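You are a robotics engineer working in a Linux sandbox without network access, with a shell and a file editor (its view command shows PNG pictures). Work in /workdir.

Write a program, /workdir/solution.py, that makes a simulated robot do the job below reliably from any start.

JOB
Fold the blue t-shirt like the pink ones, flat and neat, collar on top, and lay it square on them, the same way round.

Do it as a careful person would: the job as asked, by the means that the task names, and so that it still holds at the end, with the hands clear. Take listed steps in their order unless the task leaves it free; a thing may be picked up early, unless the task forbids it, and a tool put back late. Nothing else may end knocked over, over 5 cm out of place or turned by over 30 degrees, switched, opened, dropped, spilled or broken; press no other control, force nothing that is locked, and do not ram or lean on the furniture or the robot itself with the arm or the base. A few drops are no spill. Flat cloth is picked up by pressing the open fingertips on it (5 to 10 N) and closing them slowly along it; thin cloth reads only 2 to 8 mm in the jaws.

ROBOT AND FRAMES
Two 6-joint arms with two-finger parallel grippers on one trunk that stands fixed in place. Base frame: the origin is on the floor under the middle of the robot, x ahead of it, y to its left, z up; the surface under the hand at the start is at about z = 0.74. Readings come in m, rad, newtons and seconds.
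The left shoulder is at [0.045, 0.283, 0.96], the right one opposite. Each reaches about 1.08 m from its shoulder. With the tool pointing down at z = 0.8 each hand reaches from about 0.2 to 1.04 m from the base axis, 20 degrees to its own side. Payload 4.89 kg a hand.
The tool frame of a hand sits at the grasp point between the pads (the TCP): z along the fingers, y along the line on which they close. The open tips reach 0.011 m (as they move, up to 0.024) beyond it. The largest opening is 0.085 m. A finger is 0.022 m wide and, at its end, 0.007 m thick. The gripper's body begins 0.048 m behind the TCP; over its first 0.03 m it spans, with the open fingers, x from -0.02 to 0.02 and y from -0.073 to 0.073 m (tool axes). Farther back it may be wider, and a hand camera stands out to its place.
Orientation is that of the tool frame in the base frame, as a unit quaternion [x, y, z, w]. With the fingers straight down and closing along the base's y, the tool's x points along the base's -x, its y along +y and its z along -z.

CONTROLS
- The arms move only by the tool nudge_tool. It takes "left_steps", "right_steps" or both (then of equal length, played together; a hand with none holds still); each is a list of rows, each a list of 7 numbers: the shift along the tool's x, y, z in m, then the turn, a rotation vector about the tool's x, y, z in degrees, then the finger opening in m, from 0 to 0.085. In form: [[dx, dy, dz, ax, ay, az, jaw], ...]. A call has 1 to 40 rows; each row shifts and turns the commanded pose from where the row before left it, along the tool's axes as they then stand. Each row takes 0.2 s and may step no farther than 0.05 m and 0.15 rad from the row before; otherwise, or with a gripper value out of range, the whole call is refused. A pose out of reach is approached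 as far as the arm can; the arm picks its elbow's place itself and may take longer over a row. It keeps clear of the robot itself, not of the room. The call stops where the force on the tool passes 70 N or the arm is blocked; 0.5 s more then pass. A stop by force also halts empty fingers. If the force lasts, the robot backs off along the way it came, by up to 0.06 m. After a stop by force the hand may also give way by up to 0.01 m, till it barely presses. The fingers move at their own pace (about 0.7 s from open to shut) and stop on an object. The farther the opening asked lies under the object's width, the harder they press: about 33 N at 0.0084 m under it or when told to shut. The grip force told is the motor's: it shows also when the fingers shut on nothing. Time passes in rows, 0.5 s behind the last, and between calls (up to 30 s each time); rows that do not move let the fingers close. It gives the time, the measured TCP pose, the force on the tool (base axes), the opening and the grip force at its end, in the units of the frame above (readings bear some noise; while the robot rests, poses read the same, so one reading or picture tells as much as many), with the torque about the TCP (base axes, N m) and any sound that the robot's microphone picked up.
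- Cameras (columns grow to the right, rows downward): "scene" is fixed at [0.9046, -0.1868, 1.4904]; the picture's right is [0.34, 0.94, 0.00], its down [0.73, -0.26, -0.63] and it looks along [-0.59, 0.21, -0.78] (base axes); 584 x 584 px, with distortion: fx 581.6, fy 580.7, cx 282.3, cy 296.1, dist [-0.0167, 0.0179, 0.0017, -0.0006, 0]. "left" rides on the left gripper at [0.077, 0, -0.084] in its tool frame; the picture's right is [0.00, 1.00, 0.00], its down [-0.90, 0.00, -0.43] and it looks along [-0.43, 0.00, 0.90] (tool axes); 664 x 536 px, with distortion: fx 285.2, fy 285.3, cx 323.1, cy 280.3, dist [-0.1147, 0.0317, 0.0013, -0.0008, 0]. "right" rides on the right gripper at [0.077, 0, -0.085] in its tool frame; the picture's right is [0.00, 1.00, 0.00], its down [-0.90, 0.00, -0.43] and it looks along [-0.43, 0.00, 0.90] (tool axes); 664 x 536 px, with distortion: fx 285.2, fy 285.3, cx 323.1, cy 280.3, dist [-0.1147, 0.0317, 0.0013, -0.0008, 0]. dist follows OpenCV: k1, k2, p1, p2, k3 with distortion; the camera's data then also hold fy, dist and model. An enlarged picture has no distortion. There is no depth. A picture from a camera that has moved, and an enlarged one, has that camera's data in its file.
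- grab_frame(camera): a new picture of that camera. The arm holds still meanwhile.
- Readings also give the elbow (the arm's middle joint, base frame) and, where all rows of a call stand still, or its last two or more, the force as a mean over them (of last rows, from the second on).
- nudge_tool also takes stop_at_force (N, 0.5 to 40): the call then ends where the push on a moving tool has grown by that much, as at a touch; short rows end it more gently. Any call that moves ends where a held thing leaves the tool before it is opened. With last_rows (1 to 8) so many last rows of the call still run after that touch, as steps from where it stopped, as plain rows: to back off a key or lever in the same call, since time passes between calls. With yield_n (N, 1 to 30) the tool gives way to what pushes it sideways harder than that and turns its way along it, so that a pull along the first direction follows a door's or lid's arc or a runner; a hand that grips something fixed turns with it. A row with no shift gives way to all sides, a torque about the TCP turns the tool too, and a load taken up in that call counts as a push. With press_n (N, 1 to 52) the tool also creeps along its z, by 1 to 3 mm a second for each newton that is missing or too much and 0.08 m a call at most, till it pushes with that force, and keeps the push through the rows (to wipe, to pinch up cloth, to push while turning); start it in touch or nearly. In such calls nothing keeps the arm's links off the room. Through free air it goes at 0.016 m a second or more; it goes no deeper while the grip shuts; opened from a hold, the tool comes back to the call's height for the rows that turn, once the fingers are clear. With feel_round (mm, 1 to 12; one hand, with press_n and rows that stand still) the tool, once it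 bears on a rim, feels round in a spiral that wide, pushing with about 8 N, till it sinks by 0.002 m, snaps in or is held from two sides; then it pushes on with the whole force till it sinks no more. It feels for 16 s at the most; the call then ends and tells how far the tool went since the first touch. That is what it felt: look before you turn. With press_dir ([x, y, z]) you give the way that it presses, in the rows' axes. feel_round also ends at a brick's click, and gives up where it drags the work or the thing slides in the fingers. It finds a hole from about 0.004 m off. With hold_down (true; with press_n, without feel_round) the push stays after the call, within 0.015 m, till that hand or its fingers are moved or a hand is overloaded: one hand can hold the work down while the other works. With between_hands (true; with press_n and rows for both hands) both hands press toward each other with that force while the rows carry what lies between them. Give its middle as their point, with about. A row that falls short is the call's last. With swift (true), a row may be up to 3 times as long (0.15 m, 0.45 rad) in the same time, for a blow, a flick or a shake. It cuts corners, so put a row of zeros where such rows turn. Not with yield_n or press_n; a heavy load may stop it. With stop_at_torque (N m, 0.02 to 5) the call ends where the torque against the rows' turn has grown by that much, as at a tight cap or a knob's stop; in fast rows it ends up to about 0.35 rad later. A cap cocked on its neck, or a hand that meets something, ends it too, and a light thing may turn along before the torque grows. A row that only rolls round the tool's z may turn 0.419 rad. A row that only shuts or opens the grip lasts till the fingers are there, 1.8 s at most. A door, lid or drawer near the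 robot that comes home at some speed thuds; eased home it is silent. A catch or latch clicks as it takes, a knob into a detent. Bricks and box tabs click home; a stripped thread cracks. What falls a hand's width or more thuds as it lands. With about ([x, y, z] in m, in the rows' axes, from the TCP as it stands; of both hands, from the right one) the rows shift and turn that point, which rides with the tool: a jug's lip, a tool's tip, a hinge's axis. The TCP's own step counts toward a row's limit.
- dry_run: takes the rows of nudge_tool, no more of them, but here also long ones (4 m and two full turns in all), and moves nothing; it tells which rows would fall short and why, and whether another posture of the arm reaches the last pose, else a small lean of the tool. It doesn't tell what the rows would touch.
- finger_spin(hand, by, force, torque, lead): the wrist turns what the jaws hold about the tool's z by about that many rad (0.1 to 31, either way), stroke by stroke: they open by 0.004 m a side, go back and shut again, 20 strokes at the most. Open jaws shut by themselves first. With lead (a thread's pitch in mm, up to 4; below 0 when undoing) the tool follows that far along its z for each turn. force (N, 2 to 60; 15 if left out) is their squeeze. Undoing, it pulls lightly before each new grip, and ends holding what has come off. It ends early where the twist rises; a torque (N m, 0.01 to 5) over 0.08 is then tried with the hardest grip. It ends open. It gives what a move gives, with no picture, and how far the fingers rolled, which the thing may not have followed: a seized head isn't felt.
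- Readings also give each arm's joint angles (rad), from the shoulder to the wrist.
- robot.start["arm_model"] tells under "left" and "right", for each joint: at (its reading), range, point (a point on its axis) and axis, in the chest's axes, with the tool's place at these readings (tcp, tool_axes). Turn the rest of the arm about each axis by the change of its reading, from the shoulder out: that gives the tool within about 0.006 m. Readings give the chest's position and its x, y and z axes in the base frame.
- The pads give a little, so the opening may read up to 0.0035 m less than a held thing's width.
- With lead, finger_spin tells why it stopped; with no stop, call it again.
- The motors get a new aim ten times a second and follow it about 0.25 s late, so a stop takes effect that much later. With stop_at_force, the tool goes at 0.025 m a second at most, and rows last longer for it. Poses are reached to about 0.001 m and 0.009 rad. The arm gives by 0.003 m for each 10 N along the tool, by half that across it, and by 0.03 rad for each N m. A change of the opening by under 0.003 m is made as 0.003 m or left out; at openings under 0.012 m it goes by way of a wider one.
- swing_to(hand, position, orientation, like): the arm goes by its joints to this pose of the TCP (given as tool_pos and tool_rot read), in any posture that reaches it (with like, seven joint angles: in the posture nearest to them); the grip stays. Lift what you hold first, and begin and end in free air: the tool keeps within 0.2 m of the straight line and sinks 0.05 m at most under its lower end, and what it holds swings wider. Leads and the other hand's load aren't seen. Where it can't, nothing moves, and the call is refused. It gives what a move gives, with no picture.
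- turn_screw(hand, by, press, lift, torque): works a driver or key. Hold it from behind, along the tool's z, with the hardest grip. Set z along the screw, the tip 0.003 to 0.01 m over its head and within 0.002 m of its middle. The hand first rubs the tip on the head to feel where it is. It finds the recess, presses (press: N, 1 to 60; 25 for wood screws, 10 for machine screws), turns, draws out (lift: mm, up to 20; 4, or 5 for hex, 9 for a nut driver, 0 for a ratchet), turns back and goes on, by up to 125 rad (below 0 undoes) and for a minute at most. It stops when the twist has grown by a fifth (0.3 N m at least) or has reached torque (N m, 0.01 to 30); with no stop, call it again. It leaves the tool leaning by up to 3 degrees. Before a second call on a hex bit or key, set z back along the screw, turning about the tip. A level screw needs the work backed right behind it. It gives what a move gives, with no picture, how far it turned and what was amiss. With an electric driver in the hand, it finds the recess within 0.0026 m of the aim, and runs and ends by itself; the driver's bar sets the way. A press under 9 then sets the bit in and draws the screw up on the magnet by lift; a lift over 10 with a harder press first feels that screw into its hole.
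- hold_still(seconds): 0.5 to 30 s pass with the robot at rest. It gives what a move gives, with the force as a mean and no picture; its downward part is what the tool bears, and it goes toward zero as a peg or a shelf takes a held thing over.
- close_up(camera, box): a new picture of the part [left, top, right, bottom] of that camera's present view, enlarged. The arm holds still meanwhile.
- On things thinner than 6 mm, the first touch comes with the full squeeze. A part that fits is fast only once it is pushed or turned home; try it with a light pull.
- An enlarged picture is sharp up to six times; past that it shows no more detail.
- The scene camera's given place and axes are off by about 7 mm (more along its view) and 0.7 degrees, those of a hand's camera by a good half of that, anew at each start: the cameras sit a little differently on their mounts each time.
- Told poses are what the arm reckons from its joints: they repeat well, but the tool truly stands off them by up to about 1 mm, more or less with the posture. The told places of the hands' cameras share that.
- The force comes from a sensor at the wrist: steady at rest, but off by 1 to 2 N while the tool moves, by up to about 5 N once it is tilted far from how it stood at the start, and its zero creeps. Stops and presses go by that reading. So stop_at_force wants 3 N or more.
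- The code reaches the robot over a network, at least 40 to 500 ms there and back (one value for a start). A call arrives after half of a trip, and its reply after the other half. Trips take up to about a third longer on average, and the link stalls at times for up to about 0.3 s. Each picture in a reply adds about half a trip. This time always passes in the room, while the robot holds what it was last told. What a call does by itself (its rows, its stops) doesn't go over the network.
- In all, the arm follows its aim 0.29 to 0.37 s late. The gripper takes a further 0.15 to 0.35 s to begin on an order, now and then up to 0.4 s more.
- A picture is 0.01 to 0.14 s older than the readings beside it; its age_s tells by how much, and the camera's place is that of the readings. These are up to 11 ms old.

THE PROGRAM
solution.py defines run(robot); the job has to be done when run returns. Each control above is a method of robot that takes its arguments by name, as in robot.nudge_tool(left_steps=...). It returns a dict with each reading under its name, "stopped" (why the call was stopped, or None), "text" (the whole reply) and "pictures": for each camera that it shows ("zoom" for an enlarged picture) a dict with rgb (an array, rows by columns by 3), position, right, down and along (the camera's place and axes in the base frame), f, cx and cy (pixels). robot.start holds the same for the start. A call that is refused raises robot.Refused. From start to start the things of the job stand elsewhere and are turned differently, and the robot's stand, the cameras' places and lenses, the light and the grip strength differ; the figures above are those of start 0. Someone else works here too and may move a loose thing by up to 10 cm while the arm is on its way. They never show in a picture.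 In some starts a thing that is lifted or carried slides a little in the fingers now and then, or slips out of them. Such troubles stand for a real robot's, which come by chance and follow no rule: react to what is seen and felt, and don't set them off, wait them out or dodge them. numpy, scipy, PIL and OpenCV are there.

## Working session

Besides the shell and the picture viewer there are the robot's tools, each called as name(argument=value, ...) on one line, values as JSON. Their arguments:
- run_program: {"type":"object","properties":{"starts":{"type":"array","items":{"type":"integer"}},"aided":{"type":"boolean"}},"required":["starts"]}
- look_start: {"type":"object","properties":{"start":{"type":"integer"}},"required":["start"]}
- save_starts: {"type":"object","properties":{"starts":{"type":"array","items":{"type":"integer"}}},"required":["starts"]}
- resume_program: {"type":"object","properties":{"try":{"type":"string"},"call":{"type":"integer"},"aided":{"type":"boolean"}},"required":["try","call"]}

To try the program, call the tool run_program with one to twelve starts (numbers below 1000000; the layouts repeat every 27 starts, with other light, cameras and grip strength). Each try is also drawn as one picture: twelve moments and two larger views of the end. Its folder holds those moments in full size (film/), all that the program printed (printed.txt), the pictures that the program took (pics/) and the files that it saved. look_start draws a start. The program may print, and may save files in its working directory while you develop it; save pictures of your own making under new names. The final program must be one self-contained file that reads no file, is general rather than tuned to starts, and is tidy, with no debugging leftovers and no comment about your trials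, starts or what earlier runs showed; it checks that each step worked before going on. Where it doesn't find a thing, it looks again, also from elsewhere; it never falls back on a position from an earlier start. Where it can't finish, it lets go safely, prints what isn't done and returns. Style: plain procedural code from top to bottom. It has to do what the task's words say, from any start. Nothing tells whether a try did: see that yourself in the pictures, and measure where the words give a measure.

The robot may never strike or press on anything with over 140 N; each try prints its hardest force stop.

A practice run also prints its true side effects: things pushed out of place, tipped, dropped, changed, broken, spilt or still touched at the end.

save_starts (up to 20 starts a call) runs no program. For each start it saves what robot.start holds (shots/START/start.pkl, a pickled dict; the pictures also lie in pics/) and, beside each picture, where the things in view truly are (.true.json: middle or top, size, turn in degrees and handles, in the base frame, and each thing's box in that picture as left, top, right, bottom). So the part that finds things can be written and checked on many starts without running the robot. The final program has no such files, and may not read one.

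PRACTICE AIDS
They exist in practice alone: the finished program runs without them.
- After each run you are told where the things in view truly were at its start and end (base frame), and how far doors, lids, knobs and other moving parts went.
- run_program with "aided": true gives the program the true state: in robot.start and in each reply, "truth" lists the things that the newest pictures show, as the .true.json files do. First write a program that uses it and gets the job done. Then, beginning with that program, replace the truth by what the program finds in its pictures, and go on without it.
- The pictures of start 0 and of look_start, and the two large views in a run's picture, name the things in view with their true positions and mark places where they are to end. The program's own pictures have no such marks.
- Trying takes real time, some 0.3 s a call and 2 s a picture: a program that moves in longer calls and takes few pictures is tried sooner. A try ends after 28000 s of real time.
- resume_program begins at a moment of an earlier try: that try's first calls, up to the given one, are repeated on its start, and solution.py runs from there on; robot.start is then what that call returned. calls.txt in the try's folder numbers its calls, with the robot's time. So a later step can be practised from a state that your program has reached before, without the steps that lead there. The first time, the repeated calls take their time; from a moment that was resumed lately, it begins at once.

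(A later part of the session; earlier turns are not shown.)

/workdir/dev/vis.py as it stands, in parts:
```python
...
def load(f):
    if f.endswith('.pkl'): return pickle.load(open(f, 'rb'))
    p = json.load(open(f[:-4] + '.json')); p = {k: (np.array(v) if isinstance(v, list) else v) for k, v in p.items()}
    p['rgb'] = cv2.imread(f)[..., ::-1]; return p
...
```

View /workdir/dev/m.png

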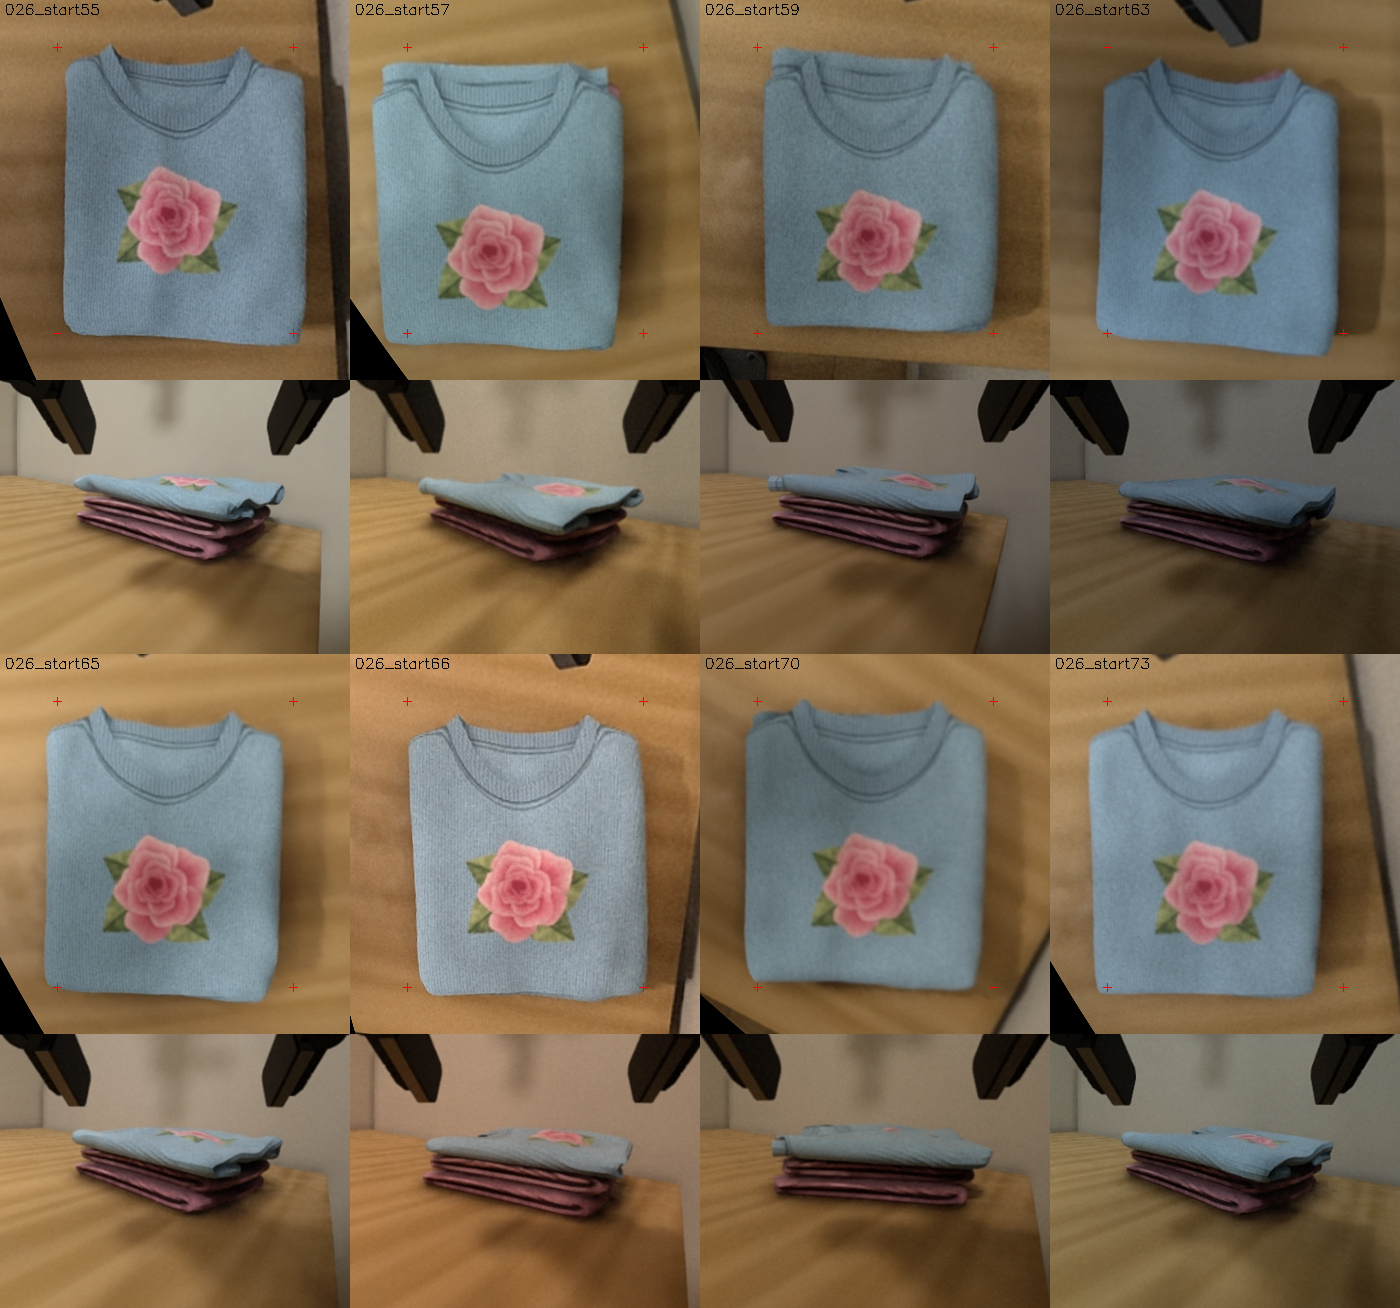

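```bash
cd /workdir; cp dev/main.py dev/main_v2.py
python3 - <<'E'
import sys,glob,cv2,numpy as np,json
sys.path.insert(0,'dev'); import vis
fs=[sorted(glob.glob(d+'/pics/*_right.png'))[1] for d in sorted(glob.glob('runs/026_*'))]
ims=[]
for f in fs:
    im=cv2.imread(f)[290:440,150:510]; ims.append(cv2.resize(np.clip(im.astype(float)**.7*5.2,0,255).astype(np.uint8),None,fx=2,fy=2,interpolation=cv2.INTER_CUBIC))
    p=vis.load(f); print(f,p['f'],p['cx'],p['cy'],p['rgb'].shape)
cv2.imwrite('dev/m.png',np.vstack([np.hstack(ims[i:i+2]) for i in range(0,8,2)]))
E
cat runs/026_start57/pics/002_right.json
```

```text
runs/026_start55/pics/002_right.png 285.2 323.1 280.3 (536, 664, 3)
runs/026_start57/pics/002_right.png 285.2 323.1 280.3 (536, 664, 3)
runs/026_start59/pics/002_right.png 285.2 323.1 280.3 (536, 664, 3)
runs/026_start63/pics/002_right.png 285.2 323.1 280.3 (536, 664, 3)
runs/026_start65/pics/002_right.png 285.2 323.1 280.3 (536, 664, 3)
runs/026_start66/pics/002_right.png 285.2 323.1 280.3 (536, 664, 3)
runs/026_start70/pics/002_right.png 285.2 323.1 280.3 (536, 664, 3)
runs/026_start73/pics/002_right.png 285.2 323.1 280.3 (536, 664, 3)
{"position": [0.4219, -0.1014, 1.3288], "right": [-0.0005, 1.0, -0.0022], "down": [0.902, 0.0015, 0.4318], "along": [0.4318, -0.0017, -0.902], "f": 285.2, "cx": 323.1, "cy": 280.3, "fy": 285.3, "dist": [-0.1147, 0.0317, 0.0013, -0.0008, 0], "model": "radial", "age_s": 0.085}
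```

View /workdir/dev/m.png

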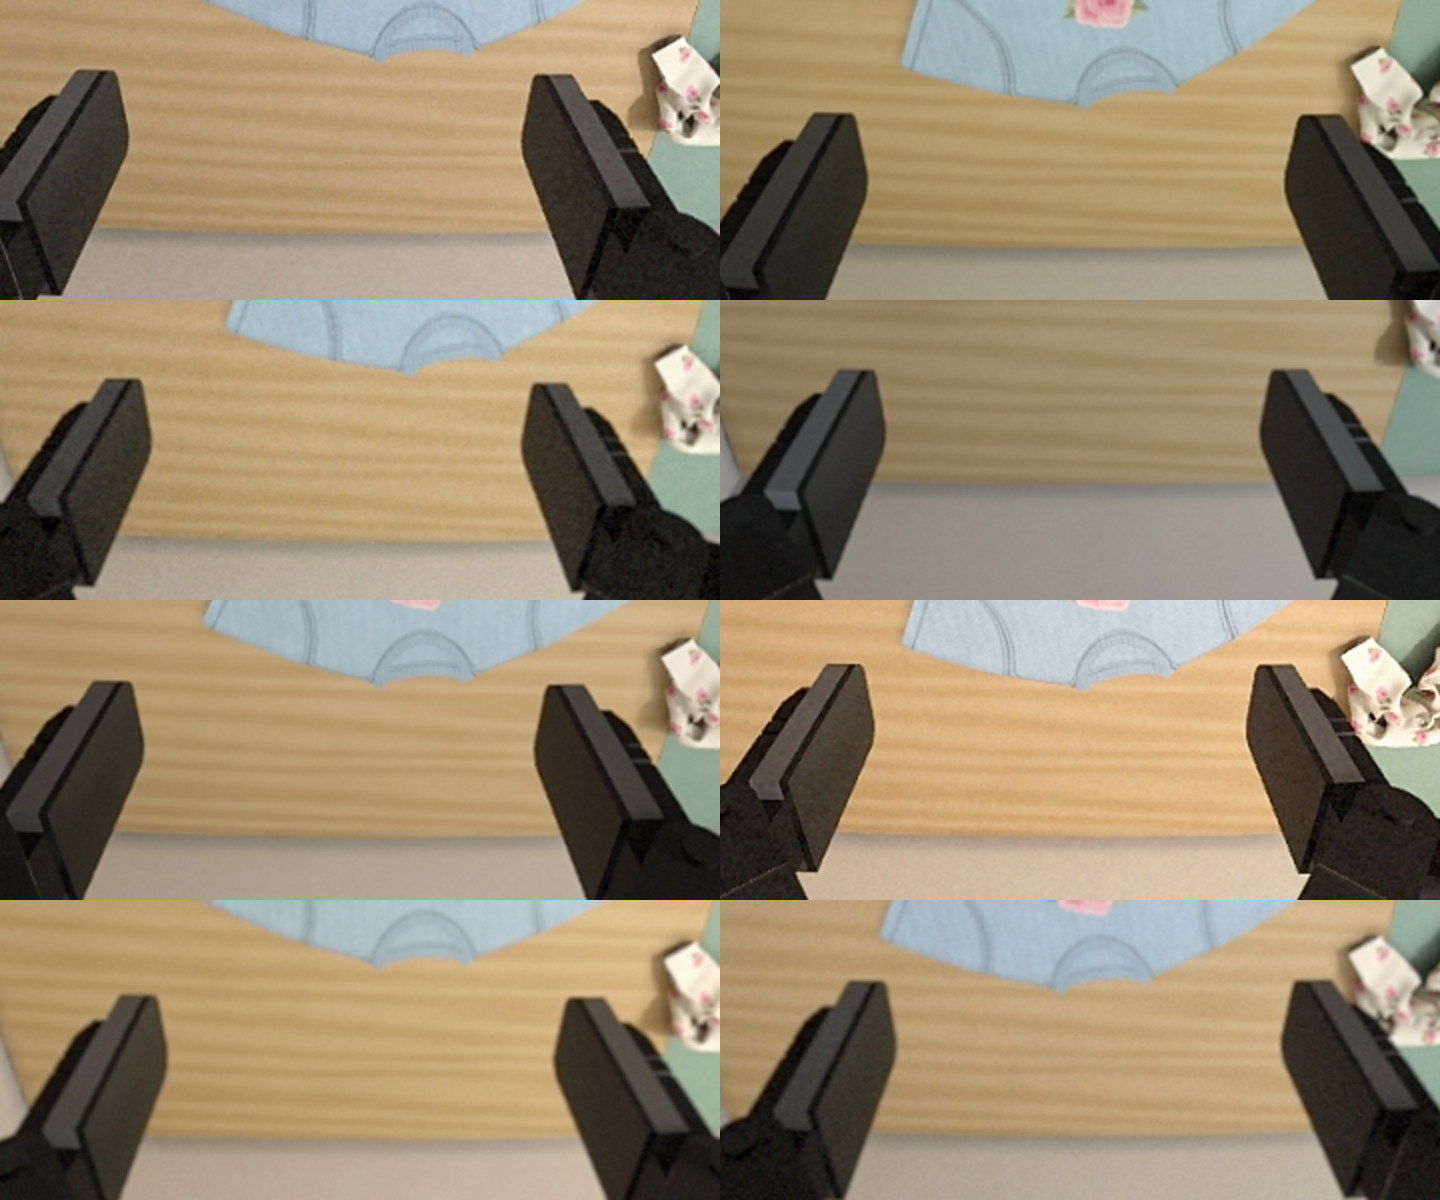

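```bash
cd /workdir && wc dev/main.py && ls runs dev
```

```text
  497  3248 23168 dev/main.py
dev:
a1.png
a2.png
a3.png
a4.png
arm.py
col.py
e1.py
e10.py
e10a.py
e11.py
e2.py
e3.py
e4.py
e5.py
e6.py
e7.py
e7a.py
e8.py
e8a.py
e9.py
ends.py
flipped.pkl
hm.py
k1.py
k2.py
k3.py
k4.py
kin.py
lib.py
m.png
m2.png
m3.png
main.py
main_v1.py
main_v2.py
mock.py
mock2.py
mont.py
o1.png
o2.png
ortho.png
ov.py
ov0.png
ov1.png
ov2.png
p1.py
p2.py
p3.py
p4.py
p5.py
p6.py
p7.py
per.py
t1.py
tops.py
vis.py
wrap.py
x0.py
x1.py
x2.py
x3.py
x4.py

runs:
002_start1
004_start4
005_start4
006_start4
007_start4
008_start4
009_start4
010_start4
011_start4
012_start4
013_start4
014_start4
015_start4
016_start27
016_start28
016_start29
016_start30
016_start31
016_start32
016_start33
016_start34
016_start35
017_start36
017_start42
017_start43
017_start44
017_start50
017_start52
017_start53
018_start54
018_start77
018_start79
019_start54
019_start77
019_start79
020_start77
021_start77
022_start77
023_start56
023_start63
023_start66
023_start69
023_start71
023_start80
024_start66
025_start66
026_start55
026_start57
026_start59
026_start63
026_start65
026_start66
026_start70
026_start73
```

```bash
cd /workdir && sed -n 1,420p dev/main.py
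```

```text
"""Fold the blue t-shirt like the pink ones and lay it square on them.

The shirt is first halved, with the hem under the collar. It is then picked up along the line of
its left fold, so that the left side hangs behind the rest, and laid on the pile in one sweep that
turns the right side under. A frame is a dict with an origin and a yaw: its u runs towards the
collar, its v to the left.
"""
import cv2
import numpy as np
from scipy.spatial.transform import Rotation

TABLE = 0.74
TIP = 0.0245                    # from the TCP to the shut fingertips
SIDES = {'left': 1, 'right': -1}
OPEN, LOOSE, SHUT = 0.085, 0.024, 0.0
NARROW, WIDE = 0.035, 0.048     # openings from which the outspread and the halved shirt are pinched
SOME_CLOTH = 0.0012             # the least that the jaws read with cloth in them
BOTH_HALVES = 0.0048            # the least that they read with both halves of the shirt in them
VIEWPOINTS = [(0.5, -0.1, 1.22), (0.42, -0.2, 1.26), (0.56, 0.0, 1.2)]
TRIES = 4

CELL = 0.002                    # pictures are laid onto a level grid with cells of this size
GRID = np.stack(np.meshgrid(np.arange(0.1, 1.1, CELL), np.arange(-0.8, 0.6, CELL), indexing='ij'), -1)

now = {}                        # the latest readings


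class Unfinished(Exception):
    """The job cannot go on; the message tells why."""


# ---------------------------------------------------------------- geometry

def axes(yaw):
    c, s = np.cos(np.radians(yaw)), np.sin(np.radians(yaw))
    return np.array([c, s]), np.array([-s, c])


def point(frame, u, v, z):
    along, across = axes(frame['yaw'])
    return np.array([*(frame['origin'] + u * along + v * across), z])


def pointing_down(yaw=0.0):
    return Rotation.from_euler('z', yaw, degrees=True) * Rotation.from_quat([0, 1, 0, 0])


def leaned(turn, towards, degrees):
    """The orientation tipped so that the fingers point towards a level direction."""
    return Rotation.from_rotvec(np.cross([0, 0, -1], [*towards, 0]) * degrees, degrees=True) * turn


# ---------------------------------------------------------------- moving

def tip_pose(hand):
    turn = Rotation.from_quat(now[hand + '_tool_rot'])
    return now[hand + '_tool_pos'] + turn.apply([0, 0, TIP]), turn


def rows_through(keys, step):
    """Rows that lead the fingertips straight from key to key; a key is {hand: (tip, turn, jaw)}."""
    rows = {hand: [] for hand in keys[0]}
    last = {hand: tip_pose(hand) for hand in rows}
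    for key in keys:
        count = 1
        for hand, (tip, turn, _) in key.items():
            way, angle = np.linalg.norm(tip - last[hand][0]), (last[hand][1].inv() * turn).magnitude()
            count = max(count, int(np.ceil(max(way / step, angle / 0.13))))
        for hand, (tip, turn, jaw) in key.items():
            start, facing = last[hand]
            spin = (facing.inv() * turn).as_rotvec() / count
            for _ in range(count):
                after = facing * Rotation.from_rotvec(spin)
                shift = (tip - start) / count + facing.apply([0, 0, TIP]) - after.apply([0, 0, TIP])
                rows[hand].append([*facing.inv().apply(shift).tolist(), *np.degrees(spin).tolist(), jaw])
                facing = after
            last[hand] = np.array(tip), turn
    return rows


def play(robot, rows, **options):
    """Runs the rows and returns why they were stopped, or None."""
    for first in range(0, len(next(iter(rows.values()))), 40):
        now.update(robot.nudge_tool(**{hand + '_steps': rows[hand][first:first + 40] for hand in rows}, **options))
        if now['stopped']:
            break
    return now['stopped']


def move(robot, keys, step=0.045):
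    if play(robot, rows_through(keys, step)):
        raise Unfinished('a move was stopped: %s' % now['stopped'])


def release(robot, jaw):
    """Opens the fingers where they are and lifts both hands clear of the cloth."""
    poses = {hand: tip_pose(hand) for hand in SIDES}
    here = {hand: (tip, turn, jaw) for hand, (tip, turn) in poses.items()}
    above = {hand: ([*tip[:2], max(tip[2], TABLE + 0.2)], turn, jaw) for hand, (tip, turn) in poses.items()}
    move(robot, [here] * 4 + [above], 0.03)


def picture(robot, camera):
    now.update(robot.grab_frame(camera=camera))
    return now['pictures'][camera]


def overview(robot, viewpoint):
    """The whole table as the right hand's camera sees it, with the left hand out of the way."""
    move(robot, [{'left': ([0.45, 0.33, 1.08], pointing_down(), OPEN), 'right': (viewpoint, pointing_down(), OPEN)}])
    return picture(robot, 'right')


# ---------------------------------------------------------------- seeing

def colours_at(pic, places, z):
    """The picture's colours at an array of level places at height z; black where it doesn't show them."""
    ray = np.dstack([places, np.full(places.shape[:2], z)]) - pic['position']
    depth = np.maximum(ray @ pic['along'], 1e-3)
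    x, y = ray @ pic['right'] / depth, ray @ pic['down'] / depth
    r2 = x * x + y * y
    k1, k2, p1, p2, k3 = pic['dist']
    radial = 1 + k1 * r2 + k2 * r2 ** 2 + k3 * r2 ** 3
    column = pic['cx'] + pic['f'] * (x * radial + 2 * p1 * x * y + p2 * (r2 + 2 * x * x))
    row = pic['cy'] + pic['fy'] * (y * radial + 2 * p2 * x * y + p1 * (r2 + 2 * y * y))
    column, row = (np.where(r2 < 3, a, -9).astype(np.float32) for a in (column, row))
    return cv2.remap(cv2.GaussianBlur(pic['rgb'].astype(np.float32), (0, 0), 0.7), column, row, cv2.INTER_LINEAR)


def tints(pic, z):
    """Blueness and greenness of each grid cell at height z, against the wood, and which cells are seen."""
    rgb = colours_at(pic, GRID, z)
    red, green, blue = np.moveaxis(np.log(rgb + 4), -1, 0)
    blueness, greenness = blue - red, green - (red + blue) / 2
    seen = rgb.max(-1) > 35
    if not seen.any():
        return blueness, greenness, seen
    wood = seen & (blueness <= np.percentile(blueness[seen], 35))
    return blueness - np.median(blueness[wood]), greenness - np.median(greenness[wood]), seen


def grown(mask, cells):
    return cv2.dilate(mask.astype(np.uint8), np.ones((2 * cells + 1,) * 2, np.uint8)) > 0


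def shrunk(mask, cells):
    return ~grown(~mask, cells)


def largest_patch(mask):
    """The largest connected part of a mask, with its holes filled."""
    outlines, _ = cv2.findContours(grown(shrunk(mask, 1), 1).astype(np.uint8), cv2.RETR_EXTERNAL, cv2.CHAIN_APPROX_NONE)
    patch = np.zeros(mask.shape, np.uint8)
    if outlines:
        cv2.drawContours(patch, [max(outlines, key=cv2.contourArea)], -1, 1, -1)
    return patch > 0


def blue_cloth(pic, z):
    blueness, greenness, seen = tints(pic, z)
    greenness = cv2.blur(greenness, (5, 5))
    core = largest_patch(seen & (cv2.blur(blueness, (5, 5)) > 0.62) & (greenness < 0.03) & (greenness > -0.16))
    if not core.any():
        return core
    return largest_patch(core | grown(core, 3) & seen & (blueness > 0.5 * np.median(blueness[core])))


def pink_cloth(pic, z):
    blueness, greenness, seen = tints(pic, z)
    return largest_patch(seen & (greenness < -0.13) & (blueness < 0.65))


def area(mask):
    return mask.sum() * CELL ** 2


def outline(points, along, outward, start, end):
    """Pairs (place along, how far outward the points reach there) for a stretch of an edge."""
    place, reach = points @ along, points @ outward
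    strips = [(at, reach[np.abs(place - at) < 0.003]) for at in np.arange(start + 0.003, end, 0.006)]
    return np.array([(at, strip.max()) for at, strip in strips if len(strip)]).reshape(-1, 2)


def reach(points, along, outward, start, end):
    """How far outward a straight stretch of an edge lies."""
    return np.median(outline(points, along, outward, start, end)[:, 1])


def slant(points, along, outward, start, end):
    """By how many degrees a straight stretch of an edge runs outward."""
    return np.degrees(np.polyfit(*outline(points, along, outward, start, end).T, 1)[0])


def symmetry(mask, yaw):
    """The share of a mask that falls on itself when it is mirrored about its middle line at this yaw."""
    points, across = GRID[mask][::7], axes(yaw)[1]
    mirrored = points - 2 * np.outer((points - points.mean(0)) @ across, across)
    cells = np.clip(np.round((mirrored - GRID[0, 0]) / CELL).astype(int), 0, np.array(mask.shape) - 1)
    return mask[cells[:, 0], cells[:, 1]].mean()


def flat_shirt(pic):
    """The frame of the outspread shirt, from the middle of its hem, and its size; None if it isn't seen whole."""
    mask = blue_cloth(pic, TABLE + 0.004)
    if area(mask) < 0.08:
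        return None
    points = GRID[mask]
    yaw = max(np.arange(-90, 90, 0.5), key=lambda angle: symmetry(mask, angle))
    if symmetry(mask, yaw) < 0.9:
        return None
    u, v = axes(yaw)
    aside = np.abs((points - points.mean(0)) @ v)
    sleeves = points[aside > 0.8 * aside.max()]
    if (sleeves.mean(0) - points.mean(0)) @ u < 0:
        yaw, u, v = yaw + 180, -u, -v
    hem = (points @ u).min()
    yaw += (slant(points, u, v, hem + 0.03, hem + 0.2) - slant(points, u, -v, hem + 0.03, hem + 0.2)) / 2
    u, v = axes(yaw)
    hem = (points @ u).min()
    left, right = (reach(points, u, side * v, hem + 0.03, hem + 0.2) for side in (1, -1))
    middle = (left - right) / 2
    hem = -reach(points, v, -u, middle - 0.1, middle + 0.1)
    return dict(origin=hem * u + middle * v, yaw=yaw, length=(points @ u).max() - hem, width=left + right,
                span=np.ptp(points @ v), mask=mask, margin=6)


def collar_offset(pic, frame, u, z):
    """How far to the left of a frame's middle line the collar lies, from the symmetry of its seams around u."""
    along, across = axes(frame['yaw'])
    us, vs = np.meshgrid(u + np.arange(-25, 26) / 1000, np.arange(-95, 96) / 1000, indexing='ij')
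    grey = np.log(colours_at(pic, frame['origin'] + us[..., None] * along + vs[..., None] * across, z).sum(-1) + 4)
    seams = cv2.GaussianBlur(grey, (0, 0), 1.5) - cv2.GaussianBlur(grey, (0, 0), 5)
    strips = {shift: seams[:, 25 + shift:166 + shift] for shift in range(-25, 26)}
    return max(strips, key=lambda shift: (strips[shift] * strips[shift][:, ::-1]).sum()) / 1000


def halved_shirt(pic, flat):
    """The frame of the halved shirt, from the middle of its fold, and its size; None if it isn't so."""
    mask = blue_cloth(pic, TABLE + 0.008)
    if area(mask) < 0.4 * flat['length'] * flat['width']:
        return None
    points, yaw = GRID[mask], flat['yaw']
    for _ in range(2):
        u, v = axes(yaw)
        middle = (points @ v).mean()
        yaw += slant(points, v, -u, middle - 0.12, middle + 0.12)
    u, v = axes(yaw)
    middle = (points @ v).mean()
    fold = -reach(points, v, -u, middle - 0.12, middle + 0.12)
    left, right = (reach(points, u, side * v, fold + 0.008, fold + 0.026) for side in (1, -1))
    length = (points @ u).max() - fold
    if abs(length - flat['length'] / 2) > 0.04 or abs(left + right - flat['width']) > 0.06:
        return None
    shirt = dict(origin=fold * u + (left - right) / 2 * v, yaw=yaw, length=length, width=flat['width'],
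                 mask=mask, margin=15)
    shirt['origin'] += collar_offset(pic, shirt, length - 0.06, TABLE + 0.008) * v
    return shirt


def folded_pile(pic, top):
    """The frame of the pile, from the middle of its fold edge, and its size; None if it isn't seen whole."""
    mask = pink_cloth(pic, top - 0.006)
    if area(mask) < 0.02:
        return None
    points = GRID[mask]
    _, (first, second), angle = cv2.minAreaRect((points * 1000).astype(np.float32))
    if area(mask) < 0.8 * first * second / 1e6:
        return None
    yaw = ((angle if first > second else angle + 90) + 90) % 180 - 90
    u, v = axes(yaw)
    # The neckline leaves the collar end hollow, while the folded end is full.
    if (points @ u > (points @ u).max() - 0.012).sum() > (points @ u < (points @ u).min() + 0.012).sum():
        yaw, u, v = yaw + 180, -u, -v
    near, far = (points @ u).min(), (points @ u).max()
    left, right = (reach(points, u, side * v, near + 0.03, far - 0.04) for side in (1, -1))
    return dict(origin=near * u + (left - right) / 2 * v, yaw=yaw, length=far - near, width=left + right, top=top)


def find(robot, what, recognise):
    """Looks from one viewpoint after another till recognise finds the thing in the picture."""
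    for viewpoint in VIEWPOINTS:
        found = recognise(overview(robot, viewpoint))
        if found:
            return found
    raise Unfinished('%s is not to be seen' % what)


def has_moved(pic, shirt):
    """Whether a hand's camera, close over the shirt, sees wood within its known outline or cloth well outside it."""
    blueness, greenness, seen = tints(pic, TABLE + 0.006)
    near = seen & (np.linalg.norm(GRID - pic['position'][:2], axis=-1) < 0.22)
    inside, outside = near & shrunk(shirt['mask'], 5), near & ~grown(shirt['mask'], shirt['margin'])
    if not inside.any():
        return False
    blueness = blueness - np.percentile(blueness[inside], 90)
    greenness = greenness - np.median(greenness[inside & (blueness > -0.1)])
    wood = (blueness < -0.45) & (np.abs(greenness - 0.06) < 0.12)
    cloth = (blueness > -0.2) & (np.abs(greenness) < 0.06)
    return area(shrunk(inside & wood | outside & cloth, 1)) > 0.0003


# ---------------------------------------------------------------- the steps

def over_pile(pile, u, v, z, jaw):
    """The right hand over the pile, with its wrist leaning away from whatever stands to the right of it."""
    turn = leaned(pointing_down(), (1, 0), np.clip(100 * (pile['origin'][0] - 0.42), -15, 0))
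    return {'right': (point(pile, u, v, z), leaned(turn, (0, -1), 33), jaw)}


def view_of_pile(robot, pile):
    move(robot, [over_pile(pile, pile['length'] / 2 + 0.02, -0.02, pile['top'] + 0.27, OPEN)])
    return picture(robot, 'right')


def locate_pile(robot):
    return find(robot, 'the pile of pink shirts', lambda pic: folded_pile(pic, TABLE + 0.04))


def measure_pile(robot):
    """Finds the pile, feels how high it is and measures it from close by."""
    for _ in range(TRIES):
        pile = locate_pile(robot)
        above, below = (over_pile(pile, pile['length'] / 2, 0, TABLE + height, SHUT) for height in (0.13, 0.01))
        move(robot, [above])
        touched = play(robot, rows_through([below], 0.005), stop_at_force=4)
        pile['top'] = tip_pose('right')[0][2]
        move(robot, [above])
        pile = folded_pile(view_of_pile(robot, pile), pile['top'])
        if touched and pile:
            return pile
    raise Unfinished('the pile of pink shirts could not be measured')


def pinch(robot, key, opening, least, shirt, earlier):
    """Takes up the shirt under the tips of a key, with at least this much of it in the right hand.

    Returns False, with the hands lifted, if the shirt has moved or isn't caught. The close look for a move
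    is left out where the shirt was found in the same place on an earlier attempt."""
    def at(height):
        return {hand: ([*tip[:2], TABLE + height], turn, opening) for hand, (tip, turn, _) in key.items()}

    def press(jaws):
        play(robot, {hand: [[0, 0, 0, 0, 0, 0, jaw] for jaw in jaws] for hand in key}, press_n=7)

    move(robot, [at(0.16), at(0.02)], 0.04)
    move(robot, [at(0.005)], 0.01)
    press([opening] * 3)
    settled = earlier and np.linalg.norm(earlier['origin'] - shirt['origin']) < 0.005
    if settled or not any(has_moved(picture(robot, hand), shirt) for hand in key):
        press([opening / 2, SHUT])
        if now['left_width'] > SOME_CLOTH and now['right_width'] > least:
            return True
        press([opening / 2, opening])
    release(robot, opening)
    return False


def carry(robot, keys, step):
    """Moves the pinched cloth and makes sure that both hands still have it."""
    move(robot, keys, step)
    if any(now[hand + '_width'] < 0.0005 for hand in SIDES):
        raise Unfinished('the shirt slipped out of the fingers')


def across_shirt(frame, width, u, height, lean, jaw=SHUT):
    """Both hands on a line across the shirt, near its sides, closing along the shirt."""
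    along = axes(frame['yaw'])[0]
    return {hand: (point(frame, u, side * (width / 2 - 0.028), TABLE + height),
                   leaned(pointing_down(frame['yaw'] - 90 * side), along, lean), jaw) for hand, side in SIDES.items()}


def fold_in_half(robot):
    """Lifts the shirt by its middle line and lays it down backwards, so that the collar half comes on top."""
    shirt = None
    for _ in range(TRIES):
        pile = locate_pile(robot)
        earlier, shirt = shirt, find(robot, 'an outspread blue shirt', flat_shirt)
        half, width = shirt['length'] / 2, shirt['width']
        line = half - 0.004                 # the hem is to end a little short of the shoulders
        if pinch(robot, across_shirt(shirt, width, line, 0, 0), NARROW, SOME_CLOTH, shirt, earlier):
            break
    else:
        raise Unfinished('the outspread shirt could not be picked up')

    # The fold goes where both arms reach it well and the right sleeve stays off the pile.
    fold = point(shirt, max(0.03, 0.44 - shirt['origin'][0]), 0, 0)[:2]
    across = axes(shirt['yaw'])[1]
    pile_edge = max(point(pile, u, pile['width'] / 2, 0)[:2] @ across for u in (0, pile['length']))
    fold += across * max(0, pile_edge + 0.03 + shirt['span'] / 2 - fold @ across)
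    goal = dict(origin=fold, yaw=shirt['yaw'])

    lay = [(1.32, 1.09, 35), (1.19, 0.92, 35), (0.83, 0.67, 35), (0.25, 0.134, 40), (0.05, 0.045, 40)]
    carry(robot, [across_shirt(shirt, width, line + 0.01, 0.025, 0)]
          + [across_shirt(goal, width, u * half, z * half, lean) for u, z, lean in lay], 0.025)
    leave = [(0.011, 0.013, 40), (-0.024, 0.05, 35), (-0.004, 0.14, 20)]
    move(robot, [across_shirt(goal, width, u, z, lean, LOOSE) for u, z, lean in leave], 0.02)
    return shirt


def along_shirt(frame, hold, v, z, leans, jaw=SHUT):
    """Both hands on a line along the halved shirt, closing across it and leaning to the right by leans.

    hold gives each hand's place on that line and its tilt along it. These stay as they were at the pinch,
    since a hand that turns in the plane of the hanging cloth would pleat it."""
    along, across = axes(frame['yaw'])
    return {hand: (point(frame, u, v, z), leaned(leaned(pointing_down(frame['yaw']), along, tilt), -across, lean), jaw)
            for (hand, (u, tilt)), lean in zip(hold.items(), leans)}


def pile_past_shirt(robot, pile, hold, z):
    """Looks past the hanging shirt at the pile's right side; returns the pile, anew if it has been moved."""
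    for v in (0.25, 0.33):
        carry(robot, [along_shirt(pile, hold, v, z, (40, 5))], 0.028)
        seen = folded_pile(picture(robot, 'right'), pile['top'])
        if seen:
            origin = point(seen, 0, (pile['width'] - seen['width']) / 2, 0)[:2]
            if np.linalg.norm(origin - pile['origin']) > 0.015 or abs(seen['yaw'] - pile['yaw']) > 5:
                return dict(pile, origin=origin, yaw=seen['yaw'])
            return pile
    raise Unfinished('the pile of pink shirts is no longer to be seen')
```

```bash
cd /workdir && sed -n 421,1000p dev/main.py; cat dev/wrap.py
```

```text
def lay_on_pile(robot, flat):
    """Lifts the halved shirt by the line of its left fold and lays it on the pile, turning both sides under."""
    shirt = None
    for least in [BOTH_HALVES] * (TRIES - 1) + [SOME_CLOTH]:
        pile = measure_pile(robot)
        earlier, shirt = shirt, find(robot, 'a neatly halved shirt', lambda pic: halved_shirt(pic, flat))
        edge = pile['width'] / 2 + 0.003
        # The wrists stand apart, and both come in towards the robot the farther out the pile lies.
        inward = np.clip(70 * (pile['origin'][0] - 0.35), -7, 5)
        hold = {'left': (0.022, inward + 5), 'right': (flat['length'] / 2 - 0.044, inward - 14)}
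        if pinch(robot, along_shirt(shirt, hold, edge, TABLE, (0, 0)), WIDE, least, shirt, earlier):
            break
    else:
        raise Unfinished('the halved shirt could not be picked up')

    hang, top = edge + shirt['width'] / 2 - WIDE / 2, pile['top']        # from the fingertips to the right seam
    carry(robot, [along_shirt(shirt, hold, edge - 0.01, TABLE + 0.03, (0, 0)),
                  along_shirt(shirt, hold, edge - 0.16, TABLE + 0.2, (30, 5))], 0.028)
    pile = pile_past_shirt(robot, pile, hold, top + hang + 0.105)
    goal = dict(origin=point(pile, (pile['length'] - shirt['length']) / 2, 0, 0)[:2], yaw=pile['yaw'])

    # The right side is drawn onto the pile and stays there; the rest is laid back over it.
    lay = [(edge + 0.1, hang + 0.103, (50, 20)), (edge - 0.047, hang - 0.035, (63, 42)),
           (0.017 - edge, hang - 0.025, (63, 42)), (0.022 - edge, 2 * edge - 0.05, (63, 42)),
           (0, edge - 0.016, (63, 42)), (edge - 0.016, 0.022, (55, 40))]
    for v, height, leans in lay:
        carry(robot, [along_shirt(goal, hold, v, top + height, leans)], 0.02)
    leave = [(-0.016, 0.022, 40), (-0.016, 0.022, 40), (0.029, 0.057, 40), (0.1, 0.15, 30)]
    move(robot, [along_shirt(goal, hold, edge + v, top + height, (55, lean), LOOSE) for v, height, lean in leave], 0.02)
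    tip, turn = tip_pose('left')
    move(robot, [{'left': (tip + [0, 0.15, 0.04], turn, OPEN)}, {'left': ([0.45, 0.2, 1.03], pointing_down(), OPEN)}])
    return pile


def press_flat(robot, pile):
    """Presses down the fold edge, which stands up where the side folds cross it."""
    corner = pile['width'] / 2 - 0.015
    for v in (-corner, corner, 0):
        above, touching = (over_pile(pile, 0.012, v, pile['top'] + height, SHUT) for height in (0.065, 0.012))
        move(robot, [above])
        move(robot, [touching], 0.015)
        down = tip_pose('right')[1].inv().apply([0, 0, -1]).tolist()
        play(robot, {'right': [[0, 0, 0, 0, 0, 0, SHUT]] * 4}, press_n=14, press_dir=down)
        move(robot, [above], 0.03)


def overhangs(robot, pile):
    """How far the folded shirt reaches beyond each of the pile's four edges."""
    points = GRID[blue_cloth(view_of_pile(robot, pile), pile['top'] + 0.015)] - pile['origin']
    if not len(points):
        raise Unfinished('the blue shirt is not to be seen on the pile')
    u, v = (points @ axis for axis in axes(pile['yaw']))
    return np.array([-u.min(), u.max() - pile['length'], v.max() - pile['width'] / 2, -v.min() - pile['width'] / 2])


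def let_go(robot):
    """Lowers the cloth if the hands still hold it, then opens them and lifts them clear."""
    if any(0.0005 < now[hand + '_width'] < 0.015 for hand in SIDES):
        poses = {hand: tip_pose(hand) for hand in SIDES}
        low = {hand: ([*tip[:2], min(tip[2], TABLE + 0.1)], turn, SHUT) for hand, (tip, turn) in poses.items()}
        play(robot, rows_through([low], 0.02), stop_at_force=15)
    release(robot, WIDE)


def run(robot):
    now.update(robot.start)
    try:
        flat = fold_in_half(robot)
        pile = lay_on_pile(robot, flat)
        press_flat(robot, pile)
        beyond = overhangs(robot, pile)
        print('Beyond the pile at fold, collar, left and right, in mm:', np.round(beyond * 1000))
    except (Unfinished, robot.Refused) as reason:
        print('The shirt does not lie folded on the pile:', reason)
        let_go(robot)


# ---- dev wrapper
import time as _time
_D = {}
def _truth(tag):
    T = now.get('truth') or []
    pk = [t for t in T if 'pink' in t['name']]
    if pk:
        p = max(pk, key=lambda t: t['centre'][2])
        if p['centre'][2] > 0.76: _D['pile'] = p
    b = [t for t in T if t['name'].startswith('blue')]
    if b and 'pile' in _D:
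        p = _D['pile']; u, v = axes(p['yaw'] + 90); t = b[0]
        P = np.array(t['own_corners'] + [t['neck']]) - [*p['centre'][:2], 0.782]
        print('  T', tag, ' '.join('%s(%d,%d,%d)' % (n, 1e3 * q[:2] @ u, 1e3 * q[:2] @ v, 1e3 * q[2]) for n, q in zip(('hL', 'hR', 'sR', 'sL', 'neck'), P)), 'top %d' % (1e3 * (t['top_z'] - 0.782)))
def _log(name, fmt):
    f = globals()[name]
    def g(*a, **k):
        r = f(*a, **k); s = fmt(r)
        if s: print(name, s)
        return r
    globals()[name] = g
def _fr(r):
    return 'None' if not r else ' '.join('%s=%s' % (k[:3], np.round(v, 1 if k == 'yaw' else 3)) for k, v in r.items() if k not in ('mask', 'margin'))
_w = lambda r=None: 't%.0f w %.1f %.1f' % (now['time'], 1e3 * now['left_width'], 1e3 * now['right_width'])
_log('halved_shirt', _fr); _log('measure_pile', _fr); _log('flat_shirt', _fr)
_fp = folded_pile
def folded_pile(pic, top):
    r = _fp(pic, top)
    if now['left_width'] < 0.015: print('in air', _fr(r))
    return r
_log('pinch', lambda r: '%s %s' % (r, _w())); _log('has_moved', lambda r: 'MOVED' if r else '')
_carry = carry
def carry(*a, **k):
    try: _carry(*a, **k)
    finally: _D.setdefault('w', []).append('%.1f/%.1f' % (1e3 * now['left_width'], 1e3 * now['right_width']))
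_pat = press_flat
def press_flat(robot, pile):
    view_of_pile(robot, pile); _truth('laid')
    _pat(robot, pile)
_run = run
def run(robot):
    t0 = _time.time(); now.update(robot.start); _truth('start')
    _run(robot)
    print('widths', *_D.get('w', [])); _truth('end')
    if 'pile' in _D:
        c = np.array(_D['pile']['centre'][:2]); yaw = _D['pile']['yaw'] + 90; u, v = axes(yaw)
        P = GRID[blue_cloth(now['pictures']['right'], 0.794)] - c if 'right' in now['pictures'] else None
        if P is not None and len(P): print('vs true box u %d..%d v %d..%d' % tuple(1e3 * x for x in ((P @ u).min(), (P @ u).max(), (P @ v).min(), (P @ v).max())))
        move(robot, [{'right': ([*(c + [0.05, 0.1]), 1.15], tip_pose('right')[1], OPEN)}])
        move(robot, [{'left': ([*(c + [-0.1, 0.19]), 0.84], leaned(pointing_down(-60), axes(-65)[0], 55), OPEN)}])
        picture(robot, 'left')
    print('real %.0f s' % (_time.time() - t0))
```

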